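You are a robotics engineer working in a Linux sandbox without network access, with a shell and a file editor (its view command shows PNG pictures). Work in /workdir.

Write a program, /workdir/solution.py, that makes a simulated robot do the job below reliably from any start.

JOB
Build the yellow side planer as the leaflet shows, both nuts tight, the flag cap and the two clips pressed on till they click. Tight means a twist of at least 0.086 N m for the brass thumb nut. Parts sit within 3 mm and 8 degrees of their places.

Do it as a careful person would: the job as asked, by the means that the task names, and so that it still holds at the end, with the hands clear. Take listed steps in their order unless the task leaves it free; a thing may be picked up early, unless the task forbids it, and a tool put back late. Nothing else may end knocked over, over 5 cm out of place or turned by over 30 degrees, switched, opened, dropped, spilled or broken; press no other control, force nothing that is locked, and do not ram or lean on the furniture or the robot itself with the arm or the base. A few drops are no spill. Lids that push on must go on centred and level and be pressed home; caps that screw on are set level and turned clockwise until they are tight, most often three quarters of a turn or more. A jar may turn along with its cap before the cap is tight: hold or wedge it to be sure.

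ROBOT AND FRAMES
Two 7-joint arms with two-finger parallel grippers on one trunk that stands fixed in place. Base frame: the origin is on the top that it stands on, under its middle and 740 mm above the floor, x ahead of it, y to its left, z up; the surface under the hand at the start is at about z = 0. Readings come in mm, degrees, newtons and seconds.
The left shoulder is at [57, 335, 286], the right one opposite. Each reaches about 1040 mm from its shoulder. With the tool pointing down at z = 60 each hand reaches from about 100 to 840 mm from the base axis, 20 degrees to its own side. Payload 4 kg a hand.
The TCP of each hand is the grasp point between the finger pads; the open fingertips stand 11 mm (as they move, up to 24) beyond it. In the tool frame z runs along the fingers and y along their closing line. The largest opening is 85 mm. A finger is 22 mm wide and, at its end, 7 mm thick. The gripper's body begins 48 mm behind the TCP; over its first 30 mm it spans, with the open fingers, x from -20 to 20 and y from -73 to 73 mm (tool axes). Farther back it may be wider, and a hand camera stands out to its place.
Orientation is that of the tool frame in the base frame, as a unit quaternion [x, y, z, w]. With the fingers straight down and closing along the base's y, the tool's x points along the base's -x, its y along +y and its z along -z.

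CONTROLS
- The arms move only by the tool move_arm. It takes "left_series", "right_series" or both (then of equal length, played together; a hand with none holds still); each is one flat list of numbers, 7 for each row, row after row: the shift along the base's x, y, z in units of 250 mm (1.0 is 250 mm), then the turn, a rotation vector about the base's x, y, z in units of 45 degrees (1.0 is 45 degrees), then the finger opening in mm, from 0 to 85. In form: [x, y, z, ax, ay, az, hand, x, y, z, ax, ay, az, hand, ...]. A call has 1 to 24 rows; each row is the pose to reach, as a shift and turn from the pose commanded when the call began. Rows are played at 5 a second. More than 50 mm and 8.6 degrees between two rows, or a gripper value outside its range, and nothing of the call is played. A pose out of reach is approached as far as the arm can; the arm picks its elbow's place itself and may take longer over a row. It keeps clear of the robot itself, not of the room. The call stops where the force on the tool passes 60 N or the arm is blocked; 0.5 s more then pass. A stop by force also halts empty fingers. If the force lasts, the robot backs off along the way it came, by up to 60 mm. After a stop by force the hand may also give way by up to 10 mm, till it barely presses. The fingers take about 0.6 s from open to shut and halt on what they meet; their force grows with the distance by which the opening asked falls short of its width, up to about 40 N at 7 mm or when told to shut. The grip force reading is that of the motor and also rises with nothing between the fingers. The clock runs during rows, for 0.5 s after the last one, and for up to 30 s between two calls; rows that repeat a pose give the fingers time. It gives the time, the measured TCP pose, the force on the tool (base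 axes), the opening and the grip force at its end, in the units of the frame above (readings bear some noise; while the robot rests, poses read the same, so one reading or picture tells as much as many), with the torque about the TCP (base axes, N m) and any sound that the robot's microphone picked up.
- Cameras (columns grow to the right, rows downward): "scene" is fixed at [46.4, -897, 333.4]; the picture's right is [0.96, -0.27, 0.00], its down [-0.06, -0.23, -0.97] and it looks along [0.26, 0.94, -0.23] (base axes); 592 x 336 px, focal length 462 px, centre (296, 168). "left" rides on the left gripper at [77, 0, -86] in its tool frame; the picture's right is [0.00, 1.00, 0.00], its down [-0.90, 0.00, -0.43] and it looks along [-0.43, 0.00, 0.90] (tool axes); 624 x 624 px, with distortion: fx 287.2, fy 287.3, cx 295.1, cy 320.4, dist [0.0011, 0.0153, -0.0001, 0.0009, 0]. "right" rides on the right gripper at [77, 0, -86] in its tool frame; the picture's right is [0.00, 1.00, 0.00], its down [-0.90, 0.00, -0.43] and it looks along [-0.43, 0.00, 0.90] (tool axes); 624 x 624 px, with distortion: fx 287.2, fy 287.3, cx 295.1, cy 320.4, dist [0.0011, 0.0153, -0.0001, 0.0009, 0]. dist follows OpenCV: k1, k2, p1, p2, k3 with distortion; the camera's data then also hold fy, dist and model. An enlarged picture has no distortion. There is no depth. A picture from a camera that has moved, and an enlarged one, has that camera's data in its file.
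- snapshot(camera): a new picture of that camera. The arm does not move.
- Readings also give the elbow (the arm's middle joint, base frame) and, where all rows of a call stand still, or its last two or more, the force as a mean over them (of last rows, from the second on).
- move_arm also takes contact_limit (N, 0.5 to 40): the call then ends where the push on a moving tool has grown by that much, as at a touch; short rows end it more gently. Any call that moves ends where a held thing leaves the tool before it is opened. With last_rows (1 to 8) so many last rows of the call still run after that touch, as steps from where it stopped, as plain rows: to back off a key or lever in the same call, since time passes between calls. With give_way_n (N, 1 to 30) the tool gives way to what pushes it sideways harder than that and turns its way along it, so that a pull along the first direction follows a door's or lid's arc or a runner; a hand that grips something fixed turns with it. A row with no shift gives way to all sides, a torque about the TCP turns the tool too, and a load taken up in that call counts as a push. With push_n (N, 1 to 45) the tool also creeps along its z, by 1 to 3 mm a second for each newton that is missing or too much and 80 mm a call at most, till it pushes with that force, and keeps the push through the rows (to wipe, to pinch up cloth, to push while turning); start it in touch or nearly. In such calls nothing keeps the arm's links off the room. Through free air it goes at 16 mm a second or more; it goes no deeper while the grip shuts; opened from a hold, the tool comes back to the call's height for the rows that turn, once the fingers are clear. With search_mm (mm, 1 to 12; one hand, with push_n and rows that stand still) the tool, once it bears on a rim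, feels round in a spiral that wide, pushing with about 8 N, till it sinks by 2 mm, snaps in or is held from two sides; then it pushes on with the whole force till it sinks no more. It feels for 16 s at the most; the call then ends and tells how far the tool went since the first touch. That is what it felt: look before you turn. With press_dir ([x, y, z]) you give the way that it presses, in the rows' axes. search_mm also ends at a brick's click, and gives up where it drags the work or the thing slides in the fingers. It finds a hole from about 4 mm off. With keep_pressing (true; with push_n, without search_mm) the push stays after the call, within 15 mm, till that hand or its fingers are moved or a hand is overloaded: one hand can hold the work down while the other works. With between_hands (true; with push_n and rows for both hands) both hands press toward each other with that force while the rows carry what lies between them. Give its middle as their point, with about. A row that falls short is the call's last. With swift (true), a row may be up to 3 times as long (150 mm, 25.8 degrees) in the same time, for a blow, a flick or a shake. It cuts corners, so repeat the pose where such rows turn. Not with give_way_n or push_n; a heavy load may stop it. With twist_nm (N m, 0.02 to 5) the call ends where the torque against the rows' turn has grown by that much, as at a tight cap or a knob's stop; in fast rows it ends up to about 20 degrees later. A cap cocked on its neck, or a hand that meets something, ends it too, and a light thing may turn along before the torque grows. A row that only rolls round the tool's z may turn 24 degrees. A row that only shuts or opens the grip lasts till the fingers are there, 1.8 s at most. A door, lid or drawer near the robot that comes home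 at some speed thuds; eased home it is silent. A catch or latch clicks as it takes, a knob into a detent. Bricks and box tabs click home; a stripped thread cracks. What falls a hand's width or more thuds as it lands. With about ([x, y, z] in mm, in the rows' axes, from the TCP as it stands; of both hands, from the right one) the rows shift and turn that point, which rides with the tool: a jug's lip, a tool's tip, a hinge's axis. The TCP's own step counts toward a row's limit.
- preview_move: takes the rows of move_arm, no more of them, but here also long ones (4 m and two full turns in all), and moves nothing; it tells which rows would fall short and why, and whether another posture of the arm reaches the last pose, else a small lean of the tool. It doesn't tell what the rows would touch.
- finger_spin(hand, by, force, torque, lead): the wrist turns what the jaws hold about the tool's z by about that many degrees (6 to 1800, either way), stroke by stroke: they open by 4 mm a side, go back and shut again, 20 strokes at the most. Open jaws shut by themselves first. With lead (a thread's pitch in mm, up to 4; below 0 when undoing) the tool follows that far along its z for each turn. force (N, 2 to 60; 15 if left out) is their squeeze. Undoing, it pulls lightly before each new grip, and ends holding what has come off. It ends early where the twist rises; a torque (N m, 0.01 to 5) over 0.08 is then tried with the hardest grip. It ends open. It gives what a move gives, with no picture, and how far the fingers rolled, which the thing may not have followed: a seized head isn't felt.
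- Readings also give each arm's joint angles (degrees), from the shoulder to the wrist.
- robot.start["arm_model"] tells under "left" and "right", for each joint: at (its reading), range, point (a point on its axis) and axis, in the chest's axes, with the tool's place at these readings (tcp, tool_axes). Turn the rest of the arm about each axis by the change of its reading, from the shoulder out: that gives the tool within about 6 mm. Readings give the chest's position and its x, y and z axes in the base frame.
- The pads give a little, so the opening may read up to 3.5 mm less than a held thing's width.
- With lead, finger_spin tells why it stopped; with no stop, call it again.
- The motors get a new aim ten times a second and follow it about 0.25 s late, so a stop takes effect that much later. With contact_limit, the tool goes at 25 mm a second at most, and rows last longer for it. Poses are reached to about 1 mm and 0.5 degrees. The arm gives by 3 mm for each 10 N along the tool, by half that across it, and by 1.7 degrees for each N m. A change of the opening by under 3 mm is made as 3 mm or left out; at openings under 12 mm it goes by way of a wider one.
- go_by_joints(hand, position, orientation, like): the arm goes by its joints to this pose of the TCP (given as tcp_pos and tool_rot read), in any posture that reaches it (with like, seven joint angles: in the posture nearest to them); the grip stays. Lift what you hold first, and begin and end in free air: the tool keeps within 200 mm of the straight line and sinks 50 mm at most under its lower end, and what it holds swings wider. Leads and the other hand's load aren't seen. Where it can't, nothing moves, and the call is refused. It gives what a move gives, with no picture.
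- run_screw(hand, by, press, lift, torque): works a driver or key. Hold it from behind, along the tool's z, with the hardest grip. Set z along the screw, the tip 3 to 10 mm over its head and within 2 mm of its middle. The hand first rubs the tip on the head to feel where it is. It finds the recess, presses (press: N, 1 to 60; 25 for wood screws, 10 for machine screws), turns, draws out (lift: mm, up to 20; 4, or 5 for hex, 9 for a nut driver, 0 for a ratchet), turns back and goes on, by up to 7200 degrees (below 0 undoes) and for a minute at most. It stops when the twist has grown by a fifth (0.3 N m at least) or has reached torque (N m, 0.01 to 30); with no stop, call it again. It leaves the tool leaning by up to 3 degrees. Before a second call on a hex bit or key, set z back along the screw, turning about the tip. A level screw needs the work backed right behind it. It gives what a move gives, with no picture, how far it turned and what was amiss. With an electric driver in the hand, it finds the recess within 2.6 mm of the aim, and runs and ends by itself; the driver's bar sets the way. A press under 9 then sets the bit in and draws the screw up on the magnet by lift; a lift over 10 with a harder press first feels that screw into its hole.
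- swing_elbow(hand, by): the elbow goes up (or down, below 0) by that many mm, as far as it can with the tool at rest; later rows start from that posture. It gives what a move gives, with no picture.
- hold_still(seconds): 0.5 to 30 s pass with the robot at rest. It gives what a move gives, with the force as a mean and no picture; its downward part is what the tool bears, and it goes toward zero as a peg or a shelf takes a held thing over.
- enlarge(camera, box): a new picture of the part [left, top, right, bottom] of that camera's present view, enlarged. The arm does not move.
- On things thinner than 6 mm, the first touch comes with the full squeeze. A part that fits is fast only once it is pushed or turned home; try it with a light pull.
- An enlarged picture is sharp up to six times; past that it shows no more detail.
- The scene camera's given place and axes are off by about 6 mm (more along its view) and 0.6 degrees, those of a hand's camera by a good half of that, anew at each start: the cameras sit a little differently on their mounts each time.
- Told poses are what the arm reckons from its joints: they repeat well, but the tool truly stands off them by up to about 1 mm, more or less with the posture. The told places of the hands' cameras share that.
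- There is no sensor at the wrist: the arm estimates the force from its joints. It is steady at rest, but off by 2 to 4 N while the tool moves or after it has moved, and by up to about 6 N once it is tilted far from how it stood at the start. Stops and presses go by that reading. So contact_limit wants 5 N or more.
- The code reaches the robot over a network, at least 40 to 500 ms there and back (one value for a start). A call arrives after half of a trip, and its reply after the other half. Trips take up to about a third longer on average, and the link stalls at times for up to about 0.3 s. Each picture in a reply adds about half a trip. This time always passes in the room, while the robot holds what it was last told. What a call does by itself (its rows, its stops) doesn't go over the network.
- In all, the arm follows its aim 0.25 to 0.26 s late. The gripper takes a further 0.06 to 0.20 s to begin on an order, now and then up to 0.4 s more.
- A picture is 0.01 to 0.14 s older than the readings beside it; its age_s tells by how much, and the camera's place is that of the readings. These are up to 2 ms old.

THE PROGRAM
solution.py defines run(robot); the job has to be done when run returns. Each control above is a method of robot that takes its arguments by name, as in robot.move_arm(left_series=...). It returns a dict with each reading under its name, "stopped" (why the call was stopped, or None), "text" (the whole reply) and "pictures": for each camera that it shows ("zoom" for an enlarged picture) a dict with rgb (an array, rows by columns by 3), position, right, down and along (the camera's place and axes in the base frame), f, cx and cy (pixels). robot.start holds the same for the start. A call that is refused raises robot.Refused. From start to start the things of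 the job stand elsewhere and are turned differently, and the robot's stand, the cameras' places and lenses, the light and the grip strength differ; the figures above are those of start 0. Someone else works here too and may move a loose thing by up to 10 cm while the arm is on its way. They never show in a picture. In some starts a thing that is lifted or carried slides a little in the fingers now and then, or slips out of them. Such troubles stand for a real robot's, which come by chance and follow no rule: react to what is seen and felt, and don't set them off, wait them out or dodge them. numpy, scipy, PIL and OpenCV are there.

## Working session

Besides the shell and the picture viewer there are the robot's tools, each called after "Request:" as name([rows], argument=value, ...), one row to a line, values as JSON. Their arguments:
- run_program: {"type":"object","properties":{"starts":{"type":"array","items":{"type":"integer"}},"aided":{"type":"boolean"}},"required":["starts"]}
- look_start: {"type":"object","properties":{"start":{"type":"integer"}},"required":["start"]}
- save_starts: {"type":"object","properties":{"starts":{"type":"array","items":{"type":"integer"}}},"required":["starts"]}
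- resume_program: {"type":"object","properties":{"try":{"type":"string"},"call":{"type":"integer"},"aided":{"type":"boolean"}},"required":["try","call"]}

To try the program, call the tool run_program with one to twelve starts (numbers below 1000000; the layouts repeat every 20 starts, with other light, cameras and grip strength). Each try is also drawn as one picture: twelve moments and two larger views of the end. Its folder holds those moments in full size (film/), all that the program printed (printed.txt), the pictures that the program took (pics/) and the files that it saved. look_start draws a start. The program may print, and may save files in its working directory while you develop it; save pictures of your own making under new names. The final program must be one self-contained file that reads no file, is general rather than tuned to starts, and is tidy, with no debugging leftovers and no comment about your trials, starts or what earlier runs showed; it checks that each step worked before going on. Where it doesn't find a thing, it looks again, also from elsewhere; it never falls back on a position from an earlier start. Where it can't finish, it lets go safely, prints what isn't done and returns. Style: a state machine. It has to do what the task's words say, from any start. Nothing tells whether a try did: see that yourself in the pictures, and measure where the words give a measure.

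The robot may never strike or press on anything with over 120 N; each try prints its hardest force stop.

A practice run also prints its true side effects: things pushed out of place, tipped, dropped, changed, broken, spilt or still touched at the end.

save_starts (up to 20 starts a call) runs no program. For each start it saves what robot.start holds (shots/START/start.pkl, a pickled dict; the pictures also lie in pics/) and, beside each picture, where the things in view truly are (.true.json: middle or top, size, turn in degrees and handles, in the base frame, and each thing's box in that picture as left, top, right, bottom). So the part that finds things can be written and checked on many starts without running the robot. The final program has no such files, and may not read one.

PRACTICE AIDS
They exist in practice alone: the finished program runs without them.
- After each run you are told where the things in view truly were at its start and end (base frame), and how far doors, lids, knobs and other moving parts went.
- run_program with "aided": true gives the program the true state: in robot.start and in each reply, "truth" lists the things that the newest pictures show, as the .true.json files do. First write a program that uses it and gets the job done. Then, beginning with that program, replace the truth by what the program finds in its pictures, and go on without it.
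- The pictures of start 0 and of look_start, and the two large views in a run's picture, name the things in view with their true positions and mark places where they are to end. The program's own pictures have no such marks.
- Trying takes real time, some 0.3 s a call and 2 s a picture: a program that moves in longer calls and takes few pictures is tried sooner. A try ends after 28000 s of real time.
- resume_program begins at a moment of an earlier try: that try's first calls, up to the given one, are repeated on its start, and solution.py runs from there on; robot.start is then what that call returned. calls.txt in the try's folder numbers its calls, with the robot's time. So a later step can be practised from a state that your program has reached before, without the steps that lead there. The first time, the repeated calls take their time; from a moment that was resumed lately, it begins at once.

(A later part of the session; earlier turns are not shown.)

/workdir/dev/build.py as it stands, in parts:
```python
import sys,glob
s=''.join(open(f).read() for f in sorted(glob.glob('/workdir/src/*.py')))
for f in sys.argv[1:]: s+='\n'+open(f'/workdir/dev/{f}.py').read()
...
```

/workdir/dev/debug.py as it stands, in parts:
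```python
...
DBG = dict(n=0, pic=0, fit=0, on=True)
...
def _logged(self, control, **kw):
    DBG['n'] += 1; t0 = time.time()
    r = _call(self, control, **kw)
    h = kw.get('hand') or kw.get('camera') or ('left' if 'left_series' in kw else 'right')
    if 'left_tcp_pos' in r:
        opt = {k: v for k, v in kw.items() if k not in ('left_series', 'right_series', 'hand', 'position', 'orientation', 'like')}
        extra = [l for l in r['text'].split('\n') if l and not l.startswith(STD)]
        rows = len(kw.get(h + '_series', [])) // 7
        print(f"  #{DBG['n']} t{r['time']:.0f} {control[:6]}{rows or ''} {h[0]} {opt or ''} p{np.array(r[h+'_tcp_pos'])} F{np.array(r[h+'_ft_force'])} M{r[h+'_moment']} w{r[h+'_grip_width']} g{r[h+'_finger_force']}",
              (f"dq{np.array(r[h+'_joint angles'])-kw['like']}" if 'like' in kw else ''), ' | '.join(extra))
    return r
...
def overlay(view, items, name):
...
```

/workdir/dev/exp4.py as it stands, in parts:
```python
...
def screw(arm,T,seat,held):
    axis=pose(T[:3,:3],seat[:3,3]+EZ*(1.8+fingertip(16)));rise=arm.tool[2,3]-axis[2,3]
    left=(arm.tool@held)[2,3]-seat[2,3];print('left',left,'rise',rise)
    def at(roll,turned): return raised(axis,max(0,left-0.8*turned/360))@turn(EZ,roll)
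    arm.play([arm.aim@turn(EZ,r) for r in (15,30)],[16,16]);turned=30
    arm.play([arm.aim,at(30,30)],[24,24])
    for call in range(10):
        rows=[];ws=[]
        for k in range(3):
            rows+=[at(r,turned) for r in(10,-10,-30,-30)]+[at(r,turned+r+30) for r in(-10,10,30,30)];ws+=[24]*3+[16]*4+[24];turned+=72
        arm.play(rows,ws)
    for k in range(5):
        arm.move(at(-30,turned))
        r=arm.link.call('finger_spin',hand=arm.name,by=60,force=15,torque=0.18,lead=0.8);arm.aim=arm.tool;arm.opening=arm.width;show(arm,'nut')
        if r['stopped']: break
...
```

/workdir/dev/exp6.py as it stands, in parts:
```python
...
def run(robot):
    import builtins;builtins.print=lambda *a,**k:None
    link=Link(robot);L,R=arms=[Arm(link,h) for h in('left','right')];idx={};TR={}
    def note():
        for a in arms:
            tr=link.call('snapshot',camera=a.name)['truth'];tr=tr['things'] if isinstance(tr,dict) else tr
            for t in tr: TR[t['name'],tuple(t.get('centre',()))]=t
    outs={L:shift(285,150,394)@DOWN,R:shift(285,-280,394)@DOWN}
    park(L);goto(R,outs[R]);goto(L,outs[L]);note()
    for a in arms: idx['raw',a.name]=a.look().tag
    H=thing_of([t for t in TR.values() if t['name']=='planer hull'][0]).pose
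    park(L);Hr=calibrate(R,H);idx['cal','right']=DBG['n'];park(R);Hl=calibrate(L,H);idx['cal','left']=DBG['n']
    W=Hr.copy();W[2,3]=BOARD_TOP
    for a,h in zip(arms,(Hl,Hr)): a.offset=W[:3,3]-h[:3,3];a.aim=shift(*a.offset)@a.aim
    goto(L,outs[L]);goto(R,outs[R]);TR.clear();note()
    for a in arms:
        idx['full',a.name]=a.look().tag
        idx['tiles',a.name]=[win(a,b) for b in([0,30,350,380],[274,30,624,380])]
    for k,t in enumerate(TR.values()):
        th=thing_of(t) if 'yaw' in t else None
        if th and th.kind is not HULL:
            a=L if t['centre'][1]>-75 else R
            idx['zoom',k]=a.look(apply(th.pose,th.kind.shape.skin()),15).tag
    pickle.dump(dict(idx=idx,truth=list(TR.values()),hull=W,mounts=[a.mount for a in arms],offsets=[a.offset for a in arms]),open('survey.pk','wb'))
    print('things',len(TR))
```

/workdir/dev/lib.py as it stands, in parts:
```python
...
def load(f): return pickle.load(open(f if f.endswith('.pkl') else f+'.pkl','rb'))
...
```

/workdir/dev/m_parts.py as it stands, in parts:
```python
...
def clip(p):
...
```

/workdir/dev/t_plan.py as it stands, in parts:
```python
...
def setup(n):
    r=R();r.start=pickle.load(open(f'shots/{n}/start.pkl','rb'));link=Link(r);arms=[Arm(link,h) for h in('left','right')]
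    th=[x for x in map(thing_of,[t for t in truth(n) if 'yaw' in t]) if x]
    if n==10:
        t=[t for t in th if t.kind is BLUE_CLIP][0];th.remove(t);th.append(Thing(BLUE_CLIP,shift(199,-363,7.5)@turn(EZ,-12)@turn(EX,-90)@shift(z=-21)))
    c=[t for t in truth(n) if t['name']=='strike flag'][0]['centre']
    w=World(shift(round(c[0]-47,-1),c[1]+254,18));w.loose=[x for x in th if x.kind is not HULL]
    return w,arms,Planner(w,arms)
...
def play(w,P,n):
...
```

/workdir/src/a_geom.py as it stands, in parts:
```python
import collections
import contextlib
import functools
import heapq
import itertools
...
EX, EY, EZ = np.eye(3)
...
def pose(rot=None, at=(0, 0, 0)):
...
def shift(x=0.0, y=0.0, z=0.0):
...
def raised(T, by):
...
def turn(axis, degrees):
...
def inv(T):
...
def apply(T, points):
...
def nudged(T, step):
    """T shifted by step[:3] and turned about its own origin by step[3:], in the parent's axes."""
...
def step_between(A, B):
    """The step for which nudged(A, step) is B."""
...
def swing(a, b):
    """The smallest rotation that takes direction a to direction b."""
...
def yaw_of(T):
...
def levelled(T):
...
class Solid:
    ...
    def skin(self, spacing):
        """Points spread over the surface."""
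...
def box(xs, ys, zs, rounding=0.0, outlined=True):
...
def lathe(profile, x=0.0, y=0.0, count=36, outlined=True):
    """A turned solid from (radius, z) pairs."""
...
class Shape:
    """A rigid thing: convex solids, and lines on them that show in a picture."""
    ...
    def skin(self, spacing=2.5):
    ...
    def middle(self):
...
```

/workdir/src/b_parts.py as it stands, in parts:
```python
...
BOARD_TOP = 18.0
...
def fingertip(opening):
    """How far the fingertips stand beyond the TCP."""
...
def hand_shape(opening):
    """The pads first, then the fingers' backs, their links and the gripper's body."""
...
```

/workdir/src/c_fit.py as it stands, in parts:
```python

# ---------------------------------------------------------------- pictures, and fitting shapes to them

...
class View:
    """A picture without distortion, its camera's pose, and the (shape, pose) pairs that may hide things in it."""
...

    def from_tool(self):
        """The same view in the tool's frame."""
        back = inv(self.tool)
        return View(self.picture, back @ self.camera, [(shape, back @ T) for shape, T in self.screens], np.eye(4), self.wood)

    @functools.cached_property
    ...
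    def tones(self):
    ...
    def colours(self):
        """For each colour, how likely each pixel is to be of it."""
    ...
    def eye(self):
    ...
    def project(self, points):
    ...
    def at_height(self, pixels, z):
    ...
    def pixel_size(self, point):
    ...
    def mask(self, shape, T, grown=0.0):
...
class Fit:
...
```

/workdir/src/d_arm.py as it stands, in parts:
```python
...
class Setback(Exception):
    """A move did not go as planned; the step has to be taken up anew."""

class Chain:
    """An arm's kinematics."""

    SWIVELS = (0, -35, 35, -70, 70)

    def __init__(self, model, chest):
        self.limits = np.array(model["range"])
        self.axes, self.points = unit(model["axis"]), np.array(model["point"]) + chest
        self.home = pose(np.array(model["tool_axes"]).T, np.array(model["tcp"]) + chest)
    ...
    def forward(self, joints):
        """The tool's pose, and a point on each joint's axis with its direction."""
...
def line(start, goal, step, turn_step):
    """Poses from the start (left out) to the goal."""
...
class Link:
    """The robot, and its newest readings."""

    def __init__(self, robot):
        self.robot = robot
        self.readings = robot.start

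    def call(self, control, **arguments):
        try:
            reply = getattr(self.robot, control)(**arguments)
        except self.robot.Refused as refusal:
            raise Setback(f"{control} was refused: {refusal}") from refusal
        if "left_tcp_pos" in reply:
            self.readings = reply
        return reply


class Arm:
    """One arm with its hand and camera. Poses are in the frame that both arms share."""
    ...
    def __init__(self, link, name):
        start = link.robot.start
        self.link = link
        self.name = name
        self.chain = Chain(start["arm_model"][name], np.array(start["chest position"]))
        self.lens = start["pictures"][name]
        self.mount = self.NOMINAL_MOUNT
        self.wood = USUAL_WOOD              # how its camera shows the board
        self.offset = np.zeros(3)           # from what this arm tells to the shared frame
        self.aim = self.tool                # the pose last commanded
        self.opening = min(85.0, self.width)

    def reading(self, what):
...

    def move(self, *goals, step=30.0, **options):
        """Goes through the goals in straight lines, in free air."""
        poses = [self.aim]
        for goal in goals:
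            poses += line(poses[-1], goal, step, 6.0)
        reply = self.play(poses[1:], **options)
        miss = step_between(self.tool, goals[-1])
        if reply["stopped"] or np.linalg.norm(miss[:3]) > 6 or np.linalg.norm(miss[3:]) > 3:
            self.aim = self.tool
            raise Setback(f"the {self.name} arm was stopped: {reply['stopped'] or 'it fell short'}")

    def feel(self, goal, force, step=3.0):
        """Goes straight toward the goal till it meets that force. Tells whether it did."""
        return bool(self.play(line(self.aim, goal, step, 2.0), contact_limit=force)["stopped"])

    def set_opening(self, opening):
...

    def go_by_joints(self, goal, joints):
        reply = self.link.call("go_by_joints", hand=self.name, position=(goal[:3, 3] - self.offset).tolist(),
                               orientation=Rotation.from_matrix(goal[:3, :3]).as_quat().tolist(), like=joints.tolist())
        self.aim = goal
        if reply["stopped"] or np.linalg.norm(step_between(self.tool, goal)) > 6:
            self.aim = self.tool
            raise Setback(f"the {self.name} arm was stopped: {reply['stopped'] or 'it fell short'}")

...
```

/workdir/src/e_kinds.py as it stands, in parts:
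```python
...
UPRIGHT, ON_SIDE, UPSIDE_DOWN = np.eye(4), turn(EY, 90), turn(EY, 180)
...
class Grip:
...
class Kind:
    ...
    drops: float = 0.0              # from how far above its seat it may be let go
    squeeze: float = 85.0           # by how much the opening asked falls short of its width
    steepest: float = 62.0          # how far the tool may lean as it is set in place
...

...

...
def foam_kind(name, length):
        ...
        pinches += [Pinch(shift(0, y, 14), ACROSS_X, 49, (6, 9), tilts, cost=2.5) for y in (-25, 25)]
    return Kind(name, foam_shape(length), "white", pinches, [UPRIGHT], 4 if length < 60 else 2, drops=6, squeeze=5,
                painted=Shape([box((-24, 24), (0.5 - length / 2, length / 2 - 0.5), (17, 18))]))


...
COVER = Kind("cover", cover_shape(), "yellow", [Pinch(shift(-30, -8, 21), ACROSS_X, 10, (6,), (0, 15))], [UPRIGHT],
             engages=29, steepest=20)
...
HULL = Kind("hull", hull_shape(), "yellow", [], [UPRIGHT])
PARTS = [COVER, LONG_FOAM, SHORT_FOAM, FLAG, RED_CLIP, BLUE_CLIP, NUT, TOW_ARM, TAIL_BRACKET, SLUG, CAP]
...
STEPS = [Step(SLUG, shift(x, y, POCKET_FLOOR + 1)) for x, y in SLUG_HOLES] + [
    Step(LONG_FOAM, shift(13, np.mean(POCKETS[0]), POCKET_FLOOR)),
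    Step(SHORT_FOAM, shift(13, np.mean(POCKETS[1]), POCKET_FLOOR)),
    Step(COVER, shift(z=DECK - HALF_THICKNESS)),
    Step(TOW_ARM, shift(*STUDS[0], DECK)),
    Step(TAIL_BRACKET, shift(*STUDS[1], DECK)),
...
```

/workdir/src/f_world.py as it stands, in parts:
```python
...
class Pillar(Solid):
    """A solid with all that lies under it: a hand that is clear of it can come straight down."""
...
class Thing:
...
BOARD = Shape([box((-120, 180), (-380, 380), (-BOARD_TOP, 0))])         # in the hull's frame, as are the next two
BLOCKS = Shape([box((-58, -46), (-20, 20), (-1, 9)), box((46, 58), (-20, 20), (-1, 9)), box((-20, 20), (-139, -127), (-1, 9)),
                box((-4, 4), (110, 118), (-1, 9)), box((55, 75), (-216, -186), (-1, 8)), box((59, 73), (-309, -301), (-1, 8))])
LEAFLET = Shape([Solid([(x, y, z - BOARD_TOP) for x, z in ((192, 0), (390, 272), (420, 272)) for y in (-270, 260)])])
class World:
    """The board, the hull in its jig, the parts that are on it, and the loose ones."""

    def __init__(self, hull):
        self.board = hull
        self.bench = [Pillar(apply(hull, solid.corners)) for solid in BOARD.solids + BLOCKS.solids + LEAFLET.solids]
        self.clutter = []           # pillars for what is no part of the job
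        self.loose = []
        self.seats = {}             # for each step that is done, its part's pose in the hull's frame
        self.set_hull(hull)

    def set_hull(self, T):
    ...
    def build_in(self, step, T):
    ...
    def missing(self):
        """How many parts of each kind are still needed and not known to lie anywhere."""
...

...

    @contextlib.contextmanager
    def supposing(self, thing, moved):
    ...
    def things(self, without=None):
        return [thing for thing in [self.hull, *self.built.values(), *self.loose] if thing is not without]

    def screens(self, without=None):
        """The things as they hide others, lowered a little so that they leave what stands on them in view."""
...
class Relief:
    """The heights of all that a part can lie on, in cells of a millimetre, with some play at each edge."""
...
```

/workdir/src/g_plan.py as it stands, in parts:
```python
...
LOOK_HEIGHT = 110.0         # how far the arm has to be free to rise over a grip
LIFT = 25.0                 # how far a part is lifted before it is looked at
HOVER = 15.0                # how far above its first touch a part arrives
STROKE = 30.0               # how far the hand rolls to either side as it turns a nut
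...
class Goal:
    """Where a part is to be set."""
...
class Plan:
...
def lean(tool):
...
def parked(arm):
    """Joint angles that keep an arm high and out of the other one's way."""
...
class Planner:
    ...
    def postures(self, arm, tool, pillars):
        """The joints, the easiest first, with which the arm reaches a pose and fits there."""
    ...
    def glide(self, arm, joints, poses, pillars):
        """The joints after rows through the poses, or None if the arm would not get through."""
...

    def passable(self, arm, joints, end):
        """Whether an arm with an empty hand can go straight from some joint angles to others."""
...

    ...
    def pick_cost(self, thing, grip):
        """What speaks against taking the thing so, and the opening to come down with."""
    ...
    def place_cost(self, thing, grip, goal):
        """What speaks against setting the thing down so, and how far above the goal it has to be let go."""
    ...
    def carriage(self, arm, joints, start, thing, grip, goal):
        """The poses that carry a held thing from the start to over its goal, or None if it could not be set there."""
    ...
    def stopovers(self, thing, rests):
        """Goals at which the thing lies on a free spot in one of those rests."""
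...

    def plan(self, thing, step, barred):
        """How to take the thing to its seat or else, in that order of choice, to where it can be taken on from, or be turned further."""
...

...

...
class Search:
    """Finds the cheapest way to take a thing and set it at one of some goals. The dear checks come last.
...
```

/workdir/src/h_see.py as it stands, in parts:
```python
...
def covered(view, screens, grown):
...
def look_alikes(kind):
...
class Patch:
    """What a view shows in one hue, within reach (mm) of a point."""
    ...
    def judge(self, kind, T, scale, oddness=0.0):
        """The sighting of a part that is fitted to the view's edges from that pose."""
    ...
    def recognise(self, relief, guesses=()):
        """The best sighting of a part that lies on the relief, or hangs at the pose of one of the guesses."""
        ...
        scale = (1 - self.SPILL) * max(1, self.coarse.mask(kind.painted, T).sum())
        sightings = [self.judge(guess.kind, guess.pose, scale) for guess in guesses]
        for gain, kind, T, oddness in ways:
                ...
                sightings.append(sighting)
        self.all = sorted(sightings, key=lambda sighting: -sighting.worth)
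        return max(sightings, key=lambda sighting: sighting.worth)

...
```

```bash
cd /workdir && python3 - <<'E'
import re
def sub(f,a,b):
    s=open(f).read(); assert s.count(a)==1,(f,a,s.count(a)); open(f,'w').write(s.replace(a,b))
sub('src/a_geom.py','import contextlib\n','import contextlib\nimport enum\n')
sub('src/c_fit.py','''    def from_tool(self):
        """The same view in the tool's frame."""
        back = inv(self.tool)
        return View(self.picture, back @ self.camera, [(shape, back @ T) for shape, T in self.screens], np.eye(4), self.wood)
''','''    def within(self, frame):
        """The same view in another frame."""
        back = inv(frame)
        return View(self.picture, back @ self.camera, [(shape, back @ T) for shape, T in self.screens], back @ self.tool, self.wood)
''')
sub('src/d_arm.py','''class Chain:''','''class Refusal(Setback):
    """The robot did not take a call."""


class Chain:''')
sub('src/d_arm.py','raise Setback(f"{control} was refused','raise Refusal(f"{control} was refused')
sub('src/d_arm.py','''    """The robot, and its newest readings."""
''','''    """The robot, its newest readings, and how many snaps it has heard."""
''')
sub('src/d_arm.py','''        self.readings = robot.start
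''','''        self.readings = robot.start
        self.snaps = 0
''')
sub('src/d_arm.py','''            self.readings = reply
''','''            self.readings = reply
        self.snaps += any(sound in str(reply.get("heard")) for sound in ("snap", "click"))
''')
sub('src/d_arm.py','''        return bool(self.play(line(self.aim, goal, step, 2.0), contact_limit=force)["stopped"])
''','''        start, change = self.aim, step_between(self.aim, goal)
        reply = self.play(line(start, goal, step, 2.0), contact_limit=force)
        if "on the row's line" in reply["text"]:
            self.aim = nudged(start, change * (step_between(start, self.tool)[:3] @ change[:3]) / (change[:3] @ change[:3]))
        return bool(reply["stopped"])
''')
sub('src/d_arm.py','''    def go_by_joints(self, goal, joints):
        reply = self.link.call("go_by_joints", hand=self.name, position=(goal[:3, 3] - self.offset).tolist(),
                               orientation=Rotation.from_matrix(goal[:3, :3]).as_quat().tolist(), like=joints.tolist())
        self.aim = goal
''','''    def go_by_joints(self, goal, joints, splits=2):
        """Goes to the goal in that posture; in parts if the whole way is refused."""
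        try:
            reply = self.link.call("go_by_joints", hand=self.name, position=(goal[:3, 3] - self.offset).tolist(),
                                   orientation=Rotation.from_matrix(goal[:3, :3]).as_quat().tolist(), like=joints.tolist())
        except Refusal:
            if not splits:
                raise
            halfway = (self.joints + joints) / 2
            self.go_by_joints(self.chain.forward(halfway)[0], halfway, splits - 1)
            self.go_by_joints(goal, joints, splits - 1)
            return
        self.aim = goal
''')
sub('src/f_world.py','''    def __init__(self, hull):
        self.board = hull
        self.bench = [Pillar(apply(hull, solid.corners)) for solid in BOARD.solids + BLOCKS.solids + LEAFLET.solids]
        self.clutter = []           # pillars for what is no part of the job
        self.loose = []
        self.seats = {}             # for each step that is done, its part's pose in the hull's frame
        self.set_hull(hull)
''','''    def __init__(self):
        self.board = self.hull = None
        self.bench = []
        self.clutter = []           # pillars for what is no part of the job
        self.loose = []
        self.seats = {}             # for each step that is done, its part's pose in the hull's frame
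        self.built = {}

    def set_board(self, hull):
        """Lays out the board, the jig and the leaflet around the hull's first pose."""
        self.board = hull
        self.bench = [Pillar(apply(hull, solid.corners)) for solid in BOARD.solids + BLOCKS.solids + LEAFLET.solids]
        self.set_hull(hull)
''')
sub('src/f_world.py','if thing is not without]\n\n    def screens','if thing not in (without, None)]\n\n    def screens')
sub('src/g_plan.py','''    def passable(self''','''    def above(self, arm, joints, tool):
        """The pose and joints to which the arm can rise straight up, to the height at which it travels."""
        pillars = self.world.pillars()
        for higher in line(tool, raised(tool, TRAVEL_HEIGHT - tool[2, 3]), 20, 5) if tool[2, 3] < TRAVEL_HEIGHT - 5 else ():
            next_joints = self.glide(arm, joints, [higher], pillars)
            if next_joints is None:
                break
            tool, joints = higher, next_joints
        return tool, joints

    def passable(self''')
sub('src/g_plan.py','''LIFT = 25.0 ''','''TRAVEL_HEIGHT = 215.0       # of an empty hand
LIFT = 25.0 ''')
sub('src/h_see.py','''        self.all = sorted(sightings, key=lambda sighting: -sighting.worth)
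''','')
sub('src/h_see.py','''self.judge(guess.kind, guess.pose, scale) for''','''self.judge(guess.kind, guess.pose, scale, -0.06) for''')
sub('dev/t_plan.py',"w=World(shift(round(c[0]-47,-1),c[1]+254,18));","w=World();w.set_board(shift(round(c[0]-47,-1),c[1]+254,18));")
E
cat > src/i_eyes.py <<'E'


# ---------------------------------------------------------------- getting about, and looking for things

class Crew:
    """Moves empty hands about: one arm works while the other stays out of its way."""

    def __init__(self, planner):
        self.planner = planner

    def rise(self, arm):
        top = self.planner.above(arm, arm.joints, arm.aim)[0]
        if top is not arm.aim:
            arm.move(top, step=40)

    def park(self, arm):
        joints = parked(arm)
        if np.abs(arm.joints - joints).max() > 10:
            self.rise(arm)
            arm.go_by_joints(arm.chain.forward(joints)[0], joints)

    def travel(self, arm, tool, joints):
        """Takes the hand, by way of a point high above it, to a pose with those joints."""
        for other in self.planner.arms:
            if other is not arm:
                self.park(other)
        top, joints = self.planner.above(arm, joints, tool)
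        self.rise(arm)
        if not self.planner.passable(arm, arm.joints, joints):
            self.park(arm)
        arm.go_by_joints(top, joints)

    def hover(self, arm, tool):
        """Takes the open hand to a pose in free air. Tells whether the arm reaches it."""
        joints = next(self.planner.postures(arm, tool, self.planner.world.pillars()), None)
        if joints is not None:
            self.travel(arm, tool, joints)
            if np.linalg.norm(step_between(arm.aim, tool)) > 1 or arm.opening < 85:
                arm.opening = 85.0
                arm.move(tool, tool)
        return joints is not None


def looking_down(x, y, z, yaw=0.0):
    return shift(x, y, z) @ turn(EZ, yaw) @ UPSIDE_DOWN


LOOKOUTS = [(0, looking_down(285, 150, 394)), (1, looking_down(285, -280, 394)),
            (0, looking_down(400, 330, 394)), (1, looking_down(400, -450, 394)),
            (0, looking_down(370, 0, 250)), (1, looking_down(370, -150, 250)),
            (0, looking_down(330, 60, 350, -90)), (1, looking_down(330, -190, 350, 90)),
            (0, looking_down(330, 330, 300, 90)), (1, looking_down(330, -420, 300, -90))]
WORK_AREA = Shape([box((-330, 330), (-640, 640), (-BOARD_TOP, 1 - BOARD_TOP))])        # in the board's frame
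PART_HEIGHT = 22.0


def blobs(view, likeness, least, most):
    """The outlines, at a part's usual height, of the patches with an area (square mm) in that range; the largest first."""
    found = []
    for contour in cv2.findContours(np.uint8(likeness > 0.5), cv2.RETR_EXTERNAL, cv2.CHAIN_APPROX_NONE)[0]:
        outline = view.at_height(contour[:, 0], PART_HEIGHT)
        area = (cv2.contourArea(contour) + len(contour) / 2) * view.pixel_size(outline.mean(axis=0)) ** 2
        if least < area < most:
            found.append((area, outline))
    return [outline for _, outline in sorted(found, key=lambda blob: -blob[0])]


class Eyes:
    """Finds the hull and the parts with the hands' cameras, and keeps the world up to date."""

    def __init__(self, crew):
        self.crew = crew
        self.arms, self.world = crew.planner.arms, crew.planner.world
        self.doubts = []            # things that a close look did not bear out
        trunk = [(arm.chain.shoulder[:2], 54, 330) for arm in self.arms] + [((0, 0), 85, 200)]
        self.trunk = Shape([lathe([(radius, 0), (radius, top)], *at, 12) for at, radius, top in trunk])

    def look(self, arm, points=None, border=6.0, without=None):
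        view = arm.look(points, border)
        view.screens += self.world.screens(without)
        return view

    def lookouts(self):
        """Takes the arms in turn to the lookouts; yields the arm that stands at one."""
        for side, tool in LOOKOUTS:
            if self.crew.hover(self.arms[side], tool):
                yield self.arms[side]

    def identify(self, arm, outline, kinds, relief, guesses=()):
        """The best sighting for a blob, from an enlarged picture of it."""
        near = (outline.min(axis=0) + outline.max(axis=0)) / 2
        reach = np.linalg.norm(outline - near, axis=1).max() / 2 + 6
        size = max(kind.shape.size for kind in kinds)
        view = self.look(arm, outline, 12 + max(0.0, size - 2 * reach) * 0.6)
        guesses = [guess for guess in guesses if guess.kind in kinds and np.linalg.norm(guess.middle - near) < size + 20]
        return Patch(view, kinds, near, reach).recognise(relief, guesses)

    def find_hull(self):
        for arm in self.lookouts():
            view = arm.look()
            for outline in blobs(view, view.likeness(HULL.colour), 12000, 40000):
                sighting = self.identify(arm, outline, [HULL], Relief())
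                if sighting.support > 0.7 and sighting.seen > 0.9:
                    return sighting.thing.pose
        raise Setback("the hull is not to be seen")

    def calibrate(self, arm):
        """Finds where the arm's camera sits, by its own fingers and the level hull. Returns the hull's pose as this arm tells it."""
        hull = self.world.hull.pose
        tool = looking_down(*hull[:2, 3], 150)
        if not self.crew.hover(arm, tool):
            raise Setback(f"the {arm.name} arm does not reach over the hull")
        hand = hand_shape(round(arm.width, 1))
        seen = arm.look(np.vstack([self.world.hull.skin] + [apply(tool, solid.corners) for solid in hand.solids[:2]]), 10)
        mount = arm.mount
        for reach in (6.0, 1.5, 1.0):
            fingers = fit_shape(hand, np.eye(4), View(seen.picture, mount), (8, 8, 8, 0.01, 0.01, 0.5), reach)
            mount = inv(fingers.pose) @ mount
            view = View(seen.picture, seen.tool @ mount, seen.screens)
            fit = fit_shape(HULL.shape, hull, view, (8, 8, 8, 1, 1, 1), reach)
            hull = fit.pose
            if reach > 1:
                mount = pose(seen.tool[:3, :3].T @ swing(hull[:3, 2], EZ) @ view.camera[:3, :3], mount[:3, 3])
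        if min(fingers.support, fit.support) < 0.5:
            raise Setback(f"the {arm.name} camera shows its fingers or the hull too poorly")
        arm.mount = mount
        return levelled(hull)

    def survey(self):
        """Looks for all the parts that are still needed, from one lookout after another until none is missing."""
        world, sightings = self.world, []
        world.loose = []
        for count, arm in enumerate(self.lookouts()):
            view = arm.look()
            view.screens += [(self.trunk, np.eye(4)), (LEAFLET, world.board)]
            free = view.mask(WORK_AREA, world.board) & ~covered(view, view.screens, 6)
            if count < 2:
                arm.wood = view.wood = np.median(view.tones[free & view.mask(BOARD, world.board)], axis=0)
                free[:, np.abs(np.arange(view.size[0]) - view.centre[0]) > 0.7 * view.f] = False
                self.find_clutter(view, keep=count > 0)
            wanted = {step.kind for step in world.todo} if count < 2 else self.unfound(sightings)
            for kinds in dict.fromkeys(tuple(look_alikes(kind)) for kind in PARTS if kind in wanted):
                sightings += self.sweep(arm, view, free, kinds)
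            if count and not self.unfound(sightings):
                break
        needed = collections.Counter(step.kind for step in world.todo)
        world.loose = []
        for sighting in sorted(sightings, key=lambda sighting: self.doubted(sighting.thing) - sighting.worth):
            if needed[sighting.thing.kind] > 0:
                needed[sighting.thing.kind] -= 1
                world.loose.append(sighting.thing)

    def doubted(self, thing):
        return sum(other.kind is thing.kind and np.linalg.norm(other.middle - thing.middle) < 10 for other in self.doubts)

    def unfound(self, sightings):
        found = collections.Counter(s.thing.kind for s in sightings if not self.doubted(s.thing))
        return collections.Counter(step.kind for step in self.world.todo) - found

    def find_clutter(self, view, keep):
        """Takes what is large and teal for a heap of cloth."""
        teal = cv2.GaussianBlur(view.colours["teal"], (0, 0), 2) * ~covered(view, view.screens, 0)
        heaps = [view.at_height(view.project(outline)[0], 10) for outline in blobs(view, teal, 4000, 150000)]
        self.world.clutter = (self.world.clutter if keep else []) + [
            Pillar(np.vstack([heap[::8] + 25 * EZ, (heap[::8] + heap.mean(axis=0)) / 2 + 120 * EZ])) for heap in heaps]

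    def sweep(self, arm, view, free, kinds):
        """Sightings for the blobs of one hue that nothing known explains; their things are added to the world."""
        world, sightings, passed = self.world, [], []
        sizes = [kind.painted.size for kind in kinds]
        guesses = [Thing(step.kind, raised(world.seat(step), by)) for step in world.todo
                   if step.kind is world.todo[0].kind for by in (0, step.kind.engages / 2)]
        while len(passed) < 5 and len(sightings) < 12:
            known = [thing for thing in world.things() if thing.kind.colour != "yellow" or kinds[0].colour == "yellow"]
            likeness = view.likeness(kinds[0].colour) * (free & ~covered(view, [(t.kind.shape, t.pose) for t in known], 2.5))
            fresh = [outline for outline in blobs(view, likeness, 0.1 * min(sizes) ** 2, 2.5 * max(sizes) ** 2)
                     if all(np.linalg.norm(outline.mean(axis=0) - point) > 6 for point in passed)]
            if not fresh:
                break
            sighting = self.identify(arm, fresh[0], kinds, Relief(world), guesses)
            if sighting.sure:
                sightings.append(sighting)
                world.loose.append(sighting.thing)
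            else:
                passed.append(fresh[0].mean(axis=0))
        return sightings

    def confirm(self, arm, thing):
        """What a close look shows at a loose thing's place."""
        view = self.look(arm, thing.skin, 18, without=thing)
        patch = Patch(view, look_alikes(thing.kind), apply(thing.pose, thing.kind.painted.middle), 10)
        return patch.recognise(Relief(self.world, without=thing), [thing])

    def in_hand(self, arm, kind, held):
        """The fit of a held part in the tool's frame. It may have slid down the pads, or swung between them."""
        view = arm.look(apply(arm.tool @ held, kind.shape.skin()), 9)
        hanging = view.tool @ pose(swing(EZ, view.tool[2, :3] * (-1, 0, -1)))
        view, start = view.within(hanging), inv(hanging) @ view.tool @ held
        fit = fit_shape(kind.shape, start, view, (0.6, 0.4, 0.6, 0.7, 1.5, 0.7), 1.5)
        if fit.support < 0.75 or np.linalg.norm(step_between(start, fit.pose) / (1, 1, 1, 3, 3, 3)) > 1.2:
            pinch, by = apply(view.tool, (0, 0, fingertip(arm.width) - 5)), min(12.0, 500 / kind.shape.size)
            starts = [shift(*pinch + (0, 0, down)) @ turn(EY, by * k) @ shift(*-pinch) @ start
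                      for down in (0, 5) for k in (0, -1, 1, -2, 2, -3, 3)]
            slid = max((fit_shape(kind.shape, T, view, (1.5, 0.5, 5, 1.5, 10, 1.5), 3.5) for T in starts), key=lambda f: f.support)
            fit = slid if slid.support > fit.support - 0.02 else fit
        return Fit(inv(view.tool) @ fit.pose, fit.support, fit.count)

    def base(self, arm, screens=()):
        """The hull's pose as this arm tells it from where it stands, by the cover once that is on."""
        world = self.world
        thing = next((thing for thing in world.built.values() if thing.kind is COVER), world.hull)
        view = arm.look(thing.skin)
        view.screens += [(t.kind.shape, t.pose) for t in world.things(thing) if t is not world.hull] + list(screens)
        fit = max((fit_shape(thing.kind.shape, thing.pose, view, (2, 2, 1.5, 0.3, 0.3, 0.7), reach) for reach in (2.5, 5)),
                  key=lambda fit: round(fit.support, 1))
        if fit.support < 0.6 or fit.count < 50:
            raise Setback("the hull is not seen where it was")
        T = fit.pose @ inv(thing.pose) @ world.hull.pose
        world.set_hull(levelled(raised(T, BOARD_TOP - T[2, 3])))
        return T

    def at_seat(self, arm, kind, seat, without=None):
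        """The fit of a part that ought to be on its seat."""
        view = self.look(arm, apply(seat, kind.shape.skin()), 12, without)
        return fit_shape(kind.shape, seat, view, (0.7, 0.7, 3, 2, 2, 2), 2.5)
E
cat > src/j_job.py <<'E'


# ---------------------------------------------------------------- the job, as a state machine

class State(enum.Enum):
    FIND_HULL = enum.auto()
    CALIBRATE = enum.auto()
    SURVEY = enum.auto()
    CHOOSE = enum.auto()
    APPROACH = enum.auto()
    GRASP = enum.auto()
    CARRY = enum.auto()
    SET_ASIDE = enum.auto()
    INSERT = enum.auto()
    SCREW = enum.auto()
    PRESS = enum.auto()
    RELEASE = enum.auto()
    INSPECT = enum.auto()
    RECOVER = enum.auto()
    FINISH = enum.auto()
    END = enum.auto()


PATIENCE = 10               # setbacks that one step may have
TOUCH = 8.0                 # N
HARDEST_PRESS = 52.0        # N
TIGHT = 0.18                # N m
THREAD_PITCH = 0.8
ENGAGED = {"set": 2.8, "screw": 7.6, "press": 5.0}      # a part that gets this close to its seat has found it
NEXT = {"set": State.RELEASE, "screw": State.SCREW, "press": State.PRESS}
RETRIES = [(0, 0), (0, 0), (1.2, 0), (-1.2, 0), (0, 1.2), (0, -1.2), (2.4, 0), (-2.4, 0)]


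class Job:
    """Each state is the method of its name, and returns the next state."""

    def __init__(self, robot):
        self.link = Link(robot)
        self.arms = [Arm(self.link, name) for name in ("left", "right")]
        self.world = World()
        self.planner = Planner(self.world, self.arms)
        self.crew = Crew(self.planner)
        self.eyes = Eyes(self.crew)
        self.calibrated = False
        self.plan = None
        self.held = None            # the held part's pose in the tool's frame
        self.seat = None            # where it is going, as the working arm tells it
        self.barred = []
        self.inspected = set()
        self.setbacks = collections.Counter()

    def run(self, state=State.FIND_HULL):
        while state is not State.END:
            try:
                state = getattr(self, state.name.lower())()
            except Setback as setback:
                print(f"{state.name}: {setback}")
                state = State.RECOVER if self.patient() else State.FINISH

    def patient(self):
        """Counts a setback against the present step, and tells whether to go on with it."""
        step = next(iter(self.world.todo), None)
        self.setbacks[step] += 1
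        return self.setbacks[step] <= PATIENCE

    def find_hull(self):
        self.world.set_board(levelled(self.eyes.find_hull()))
        return State.CALIBRATE

    def calibrate(self):
        hulls = [self.eyes.calibrate(arm) for arm in self.arms]
        self.world.set_board(raised(hulls[1], BOARD_TOP - hulls[1][2, 3]))
        for arm, hull in zip(self.arms, hulls):
            arm.offset = self.world.board[:3, 3] - hull[:3, 3]
            arm.aim = shift(*arm.offset) @ arm.aim
        self.calibrated = True
        return State.SURVEY

    def survey(self):
        self.eyes.survey()
        return State.CHOOSE

    def choose(self):
        world = self.world
        for step, thing in itertools.product(world.todo, list(world.loose)):
            if step.kind is world.todo[0].kind and step.way == "set" and thing in world.loose and world.is_on(step, thing):
                world.loose.remove(thing)
                world.build_in(step, world.seat(step, thing.pose))
        step = next(iter(world.todo), None)
        if (step is None or step.kind is COVER) and step not in self.inspected:
            return State.INSPECT
        if step is None:
            return State.FINISH
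        things = [thing for thing in world.loose if thing.kind is step.kind]
        if not things:
            raise Setback(f"no {step.kind.name} is to be seen")
        self.plan = self.planner.choose(things, step, self.barred)
        if self.plan is None:
            self.barred = []
            raise Setback(f"the {step.kind.name} lies where no hand can take it")
        return State.APPROACH

    def approach(self):
        plan, world = self.plan, self.world
        arm, thing = plan.arm, plan.thing
        pick = thing.pose @ plan.grip.taking
        if np.linalg.norm(step_between(arm.aim, raised(pick, LOOK_FROM))) > 25:
            self.crew.travel(arm, pick, plan.joints)
        arm.opening = plan.opening
        arm.move(raised(pick, LOOK_FROM), raised(pick, LOOK_FROM))
        sighting = self.eyes.confirm(arm, thing)
        if not sighting.sure:
            self.eyes.doubts.append(thing)
            self.barred.append((arm, pick))
            raise Setback(f"the {thing.kind.name} is not where it was seen")
        plan.thing = world.loose[world.loose.index(thing)] = sighting.thing
        change = np.linalg.norm(step_between(pick, plan.thing.pose @ plan.grip.taking))
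        if plan.thing.kind is thing.kind and change < 9 and self.planner.pick_cost(plan.thing, plan.grip)[0] < np.inf:
            return State.GRASP
        return State.CHOOSE if self.patient() else State.FINISH

    def grasp(self):
        plan, world = self.plan, self.world
        arm, thing, grip = plan.arm, plan.thing, plan.grip
        pick = thing.pose @ grip.taking
        self.barred.append((arm, pick))
        arm.opening = self.planner.pick_cost(thing, grip)[1]
        arm.move(raised(pick, LOOK_FROM - 10))
        if arm.feel(pick, TOUCH + 2, step=5) and arm.tool[2, 3] > pick[2, 3] + 2:
            raise Setback(f"the fingers met something on their way down to the {thing.kind.name}")
        miss = (inv(arm.tool) @ pick)[:3, 3] * (1, 0, 1)
        arm.set_opening(grip.width - thing.kind.squeeze)
        if not self.holding():
            raise Setback(f"the fingers did not shut on the {thing.kind.name}")
        world.loose.remove(thing)
        self.held = shift(*miss) @ inv(grip.tool)
        if plan.goal.step and world.is_on(plan.goal.step, thing):
            self.seat = shift(*thing.pose[:2, 3] - plan.goal.pose[:2, 3]) @ plan.goal.pose
            return NEXT[plan.goal.step.way]
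        arm.move(raised(arm.aim, LIFT), step=8)
        self.barred.pop()
        return State.CARRY

    def holding(self):
        arm, width = self.plan.arm, self.plan.grip.width
        return max(width - 5, arm.opening + 0.8) < arm.width < width + 4

    def look_in_hand(self):
        """Measures the held part's pose; returns the grip as it really is."""
        plan = self.plan
        if not self.holding():
            raise Setback(f"the {plan.thing.kind.name} has slipped out of the fingers")
        fit = self.eyes.in_hand(plan.arm, plan.thing.kind, self.held)
        if fit.support > 0.5:
            self.held = fit.pose
        return Grip(inv(self.held), inv(self.held), plan.grip.width)

    def carry(self):
        plan, planner = self.plan, self.planner
        arm, grip = plan.arm, self.look_in_hand()
        for goal in planner.goals_for(plan, grip):
            way = planner.carriage(arm, arm.joints, arm.aim, plan.thing, grip, goal)
            if way:
                plan.goal = goal
                arm.follow(way)
                return State.INSERT if goal.step else State.SET_ASIDE
        self.put_down()
        raise Setback(f"the {plan.thing.kind.name} can be set nowhere as it is held")

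    def put_down(self):
        """Lowers what is held onto whatever is under it, and lets go."""
        arm = self.plan.arm
        lowest = self.plan.thing.kind.shape.lowest(arm.tool @ self.held)
        arm.feel(raised(arm.aim, -max(1.0, lowest)), TOUCH - 2, step=5)
        self.let_go()

    def let_go(self):
        arm = self.plan.arm
        arm.set_opening(self.plan.grip.width + 8)
        self.held = None
        arm.move(raised(arm.aim, LOOK_FROM - 10), step=15)

    def set_aside(self):
        plan = self.plan
        grip = self.look_in_hand()
        place, early = plan.goal.pose @ grip.tool, self.planner.place_cost(plan.thing, grip, plan.goal)[1]
        plan.arm.move(raised(place, early + 6), step=8)
        plan.arm.feel(raised(place, early or -plan.thing.kind.overshoot), TOUCH - 2)
        self.let_go()
        self.world.loose.append(Thing(plan.thing.kind, plan.goal.pose))
        return State.CHOOSE if self.patient() else State.FINISH

    def insert(self):
        plan, world = self.plan, self.world
        arm, kind, step = plan.arm, plan.thing.kind, plan.goal.step
        for offset in RETRIES:
            hull = self.look_at_base()
            grip = self.look_in_hand()
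            plan.goal.pose = world.seat(step, plan.goal.pose)
            self.seat = hull @ inv(world.hull.pose) @ plan.goal.pose
            cost, early = self.planner.place_cost(plan.thing, grip, plan.goal)
            if cost == np.inf:
                break
            place = self.seat @ grip.tool
            across = place[:3, 1] * (1, 1, 0)
            place = shift(*offset[0] * np.cross(across, EZ) + offset[1] * across) @ place
            arm.move(raised(place, kind.engages + HOVER), raised(place, kind.engages + 4), step=8)
            arm.feel(raised(place, early or -kind.overshoot), TOUCH)
            self.look_in_hand()
            gap = step_between(self.seat, arm.tool @ self.held)
            if gap[2] < ENGAGED[step.way] + early and np.linalg.norm(gap[3:]) < 6:
                return NEXT[step.way]
            arm.move(raised(place, kind.engages + HOVER), step=8)
        print(f"INSERT: the {kind.name} did not go on; it is taken anew")
        plan.goal = Goal(plan.thing.pose)
        return State.CARRY if self.patient() else State.FINISH

    def look_at_base(self):
        """The hull's pose as the working arm tells it. A held cover hides the hull, and is taken aside for that."""
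        arm, kind = self.plan.arm, self.plan.thing.kind
        hover = arm.aim
        if kind is COVER:
            arm.move(raised(hover, 30), shift(90, 0, 30) @ hover)
        hull = self.eyes.base(arm, [(kind.shape, arm.tool @ self.held)])
        if kind is COVER:
            arm.move(raised(hover, 30), hover)
        return hull

    def screw(self):
        arm = self.plan.arm
        shut, wide = NUT_GRIP
        left = (arm.tool @ self.held)[2, 3] - self.seat[2, 3]
        lowest = pose(swing(arm.aim[:3, 2], -EZ) @ arm.aim[:3, :3], self.seat[:3, 3] + EZ * (1.8 + fingertip(shut)))

        def at(roll, strokes):
            return raised(lowest, max(0.0, left - THREAD_PITCH * strokes / 5)) @ turn(EZ, roll)

        axis = shift(*(arm.tool @ self.held)[:3, 3])
        arm.play([axis @ turn(-EZ, roll) @ inv(axis) @ arm.aim for roll in np.linspace(0, STROKE, 5)[1:]], [shut] * 4)
        arm.set_opening(wide)
        self.held = None
        arm.move(at(STROKE, 0))
        rolls = np.array([1, -1, -3, -3, -1, 1, 3, 3]) * STROKE / 3
        count = int(np.clip(left / THREAD_PITCH * 180 / STROKE - 8, 0, 30))
        if count and arm.play([at(roll, k) for k in range(count) for roll in rolls], ([wide] * 3 + [shut] * 4 + [wide]) * count)["stopped"]:
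            raise Setback("the hand met something as it turned the nut")
        tight = 0
        for k in range(count, count + 30):
            arm.opening = wide
            arm.move(at(-STROKE, k))
            reply = self.link.call("finger_spin", hand=arm.name, by=2 * STROKE, force=15, torque=TIGHT, lead=THREAD_PITCH)
            arm.aim, arm.opening = arm.tool, arm.width
            if "nothing" in str(reply["stopped"]):
                break
            tight = tight + 1 if "twist" in str(reply["stopped"]) else 0
            if tight == 2:
                return State.RELEASE
        raise Setback("the nut did not get tight")

    def press(self):
        arm, snaps = self.plan.arm, self.link.snaps
        start, resting = arm.aim, arm.reading("ft_force")[2]
        for depth in np.arange(2.5, 36, 2.5):
            stopped = arm.play([raised(start, 1.2 - depth)] + [raised(start, -depth)] * 2)["stopped"]
            if stopped or self.link.snaps > snaps or arm.reading("ft_force")[2] - resting > HARDEST_PRESS:
                break
        arm.play(line(arm.aim, raised(start, arm.tool[2, 3] - start[2, 3] - 1), 5, 5))
        if self.link.snaps > snaps or arm.feel(raised(arm.aim, self.plan.goal.engages + HOVER), TOUCH):
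            return State.RELEASE
        print(f"PRESS: the {self.plan.thing.kind.name} did not click")
        return State.INSERT if self.patient() else State.FINISH

    def release(self):
        plan, world = self.plan, self.world
        arm, step = plan.arm, plan.goal.step
        self.let_go()
        seat = self.eyes.base(arm, [(step.kind.shape, raised(self.seat, -1.2))] if step.kind is not COVER else ()) if False else self.seat
        fit = self.eyes.at_seat(arm, step.kind, seat)
        if not seated(step, seat, fit):
            raise Setback(f"the {step.kind.name} is not on its seat")
        world.build_in(step, world.seat(step, self.seat))
        self.barred = []
        return State.CHOOSE

    def inspect(self):
        self.inspected.add(next(iter(self.world.todo), None))
        return State.CHOOSE

    def recover(self):
        for arm in self.arms:
            arm.aim = arm.tool
        if self.held is not None and self.holding():
            self.plan.arm.move(raised(self.plan.arm.aim, LIFT), step=8)
            return State.CARRY
        self.held = None
        if self.plan and self.plan.arm.opening < self.plan.grip.width:
            self.plan.arm.set_opening(self.plan.arm.width + 8)
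        if self.calibrated:
            return State.SURVEY
        return State.FIND_HULL

    def finish(self):
        with contextlib.suppress(Setback):
            if self.held is not None and self.holding():
                self.put_down()
        for arm in self.arms:
            with contextlib.suppress(Setback):
                self.crew.park(arm)
        todo = [step.kind.name for step in self.world.todo]
        print("Not done: " + ", ".join(todo) if todo else "The planer is built.")
        return State.END


NUT_GRIP = 16.0, 24.0
LOOK_FROM = 55.0


def seated(step, seat, fit):
    gap = step_between(seat, fit.pose)
    return fit.support > 0.65 and np.abs(gap[:3]).max() < 3.5 and np.linalg.norm(gap[3:]) < 9


def run(robot):
    Job(robot).run()
E
python3 - <<'E'
def sub(f,a,b):
    s=open('/workdir/'+f).read(); assert s.count(a)==1,(f,a,s.count(a)); open('/workdir/'+f,'w').write(s.replace(a,b))
sub('src/d_arm.py','''            poses += line(poses[-1], goal, step, 6.0)
        reply = self.play(poses[1:], **options)
        miss = step_between(self.tool, goals[-1])
''','''            poses += line(poses[-1], goal, step, 6.0)
        self.follow(poses[1:])

    def follow(self, poses):
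        """Runs through the poses, in free air."""
        reply = self.play(poses)
        miss = step_between(self.tool, poses[-1])
''')
sub('src/d_arm.py','def move(self, *goals, step=30.0, **options):','def move(self, *goals, step=30.0):')
sub('src/e_kinds.py','''    squeeze: float = 85.0 ''','''    overshoot: float = 2.5          # how far past its seat it is aimed, to be sure of a touch
    squeeze: float = 85.0 ''')
sub('src/e_kinds.py','drops=6, squeeze=5,','drops=6, overshoot=0, squeeze=5,')
sub('src/f_world.py','''    @contextlib.contextmanager''','''    def is_on(self, step, thing):
        """Whether a loose thing has found the step's seat, fastened or not."""
        gap = step_between(self.seat(step, thing.pose), thing.pose)
        return bool(thing.kind is step.kind and np.hypot(*gap[:2]) < 3 and -3 < gap[2] < ENGAGED[step.way]
                    and np.linalg.norm(gap[3:]) < 9)

    @contextlib.contextmanager''')
sub('src/g_plan.py','''    def plan(self, thing, step, barred):''','''    def goals_for(self, plan, grip):
        """The goals to try for a thing that is held so: the planned one, like ones, then any stopover."""
        thing, planned = plan.thing, plan.goal
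        like = self.seats(planned.step) if planned.step else []
        like.sort(key=lambda goal: -goal.pose[:3, 0] @ planned.pose[:3, 0])
        aside = self.stopovers(thing, thing.kind.rests) + [Goal(thing.pose)]
        aside.sort(key=lambda goal: goal.cost + np.linalg.norm(step_between(planned.pose, goal.pose)[3:]) / 30)
        for goal in [planned] + like[1:] + aside:
            if lean(goal.pose @ grip.tool) < 68 and self.place_cost(thing, grip, goal)[0] < np.inf:
                yield goal

    def choose(self, things, step, barred):
        """The plan for one of some like things. One that has fallen on the hull goes first."""
        hull = self.world.hull.pillars[0]
        fallen = [thing for thing in things if hull.gap(thing.middle[None] * (1, 1, 0))[0] < 0]
        for group in (fallen, things):
            direct = [Search(self, thing, self.seats(step), barred).run() for thing in group] if len(group) > 1 else []
            plan = min(filter(None, direct), key=lambda plan: plan.cost, default=None)
            plan = plan or next(filter(None, (self.plan(thing, step, barred) for thing in group)), None)
            if plan:
                return plan
        return None

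    def plan(self, thing, step, barred):''')
sub('src/j_job.py','''        seat = self.eyes.base(arm, [(step.kind.shape, raised(self.seat, -1.2))] if step.kind is not COVER else ()) if False else self.seat
''','''        seat = self.seat
''')
E
cat > dev/dbg2.py <<'E'

# ======== dev only: tracing of the job
def _wrap(cls, name, fn):
    orig = getattr(cls, name)
    def w(self, *a, **k):
        t0 = time.process_time(); r = orig(self, *a, **k); fn(self, r, time.process_time() - t0, *a, **k); return r
    setattr(cls, name, w)
_views = []
_look3 = Arm.look
def _look4(self, *a, **k):
    v = _look3(self, *a, **k); _views[:] = [v]; return v
Arm.look = _look4
def _td(t): return f"{t.kind.name[:10]}{t.middle} up{t.pose[2,:3]}"
def _sd(s): return f"{_td(s.thing)} s{s.support:.2f} f{s.fill:.2f} v{s.seen:.2f} w{s.worth:.2f}{'' if s.sure else ' UNSURE'}"
def _ov(items, name):
    try: overlay(_views[0], items, name)
    except Exception as e: print('overlay', e)
def _identify(self, r, dt, arm, outline, *a, **k):
    print(f"   id#{DBG['n']} {_sd(r)} {dt:.1f}s"); _ov([(r.thing.kind.shape, r.thing.pose)], 'id')
_wrap(Eyes, 'identify', _identify)
def _confirm(self, r, dt, arm, thing):
    print(f"   confirm#{DBG['n']} {_sd(r)} d{step_between(thing.pose, r.thing.pose)}"); _ov([(r.thing.kind.shape, r.thing.pose)], 'pre')
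_wrap(Eyes, 'confirm', _confirm)
def _inhand(self, r, dt, arm, kind, held):
    print(f"   inhand#{DBG['n']} d{step_between(held, r.pose)} s{r.support:.2f} n{r.count} w{arm.width} {dt:.1f}s"); _ov([(kind.shape, _views[0].tool @ r.pose)], 'hand')
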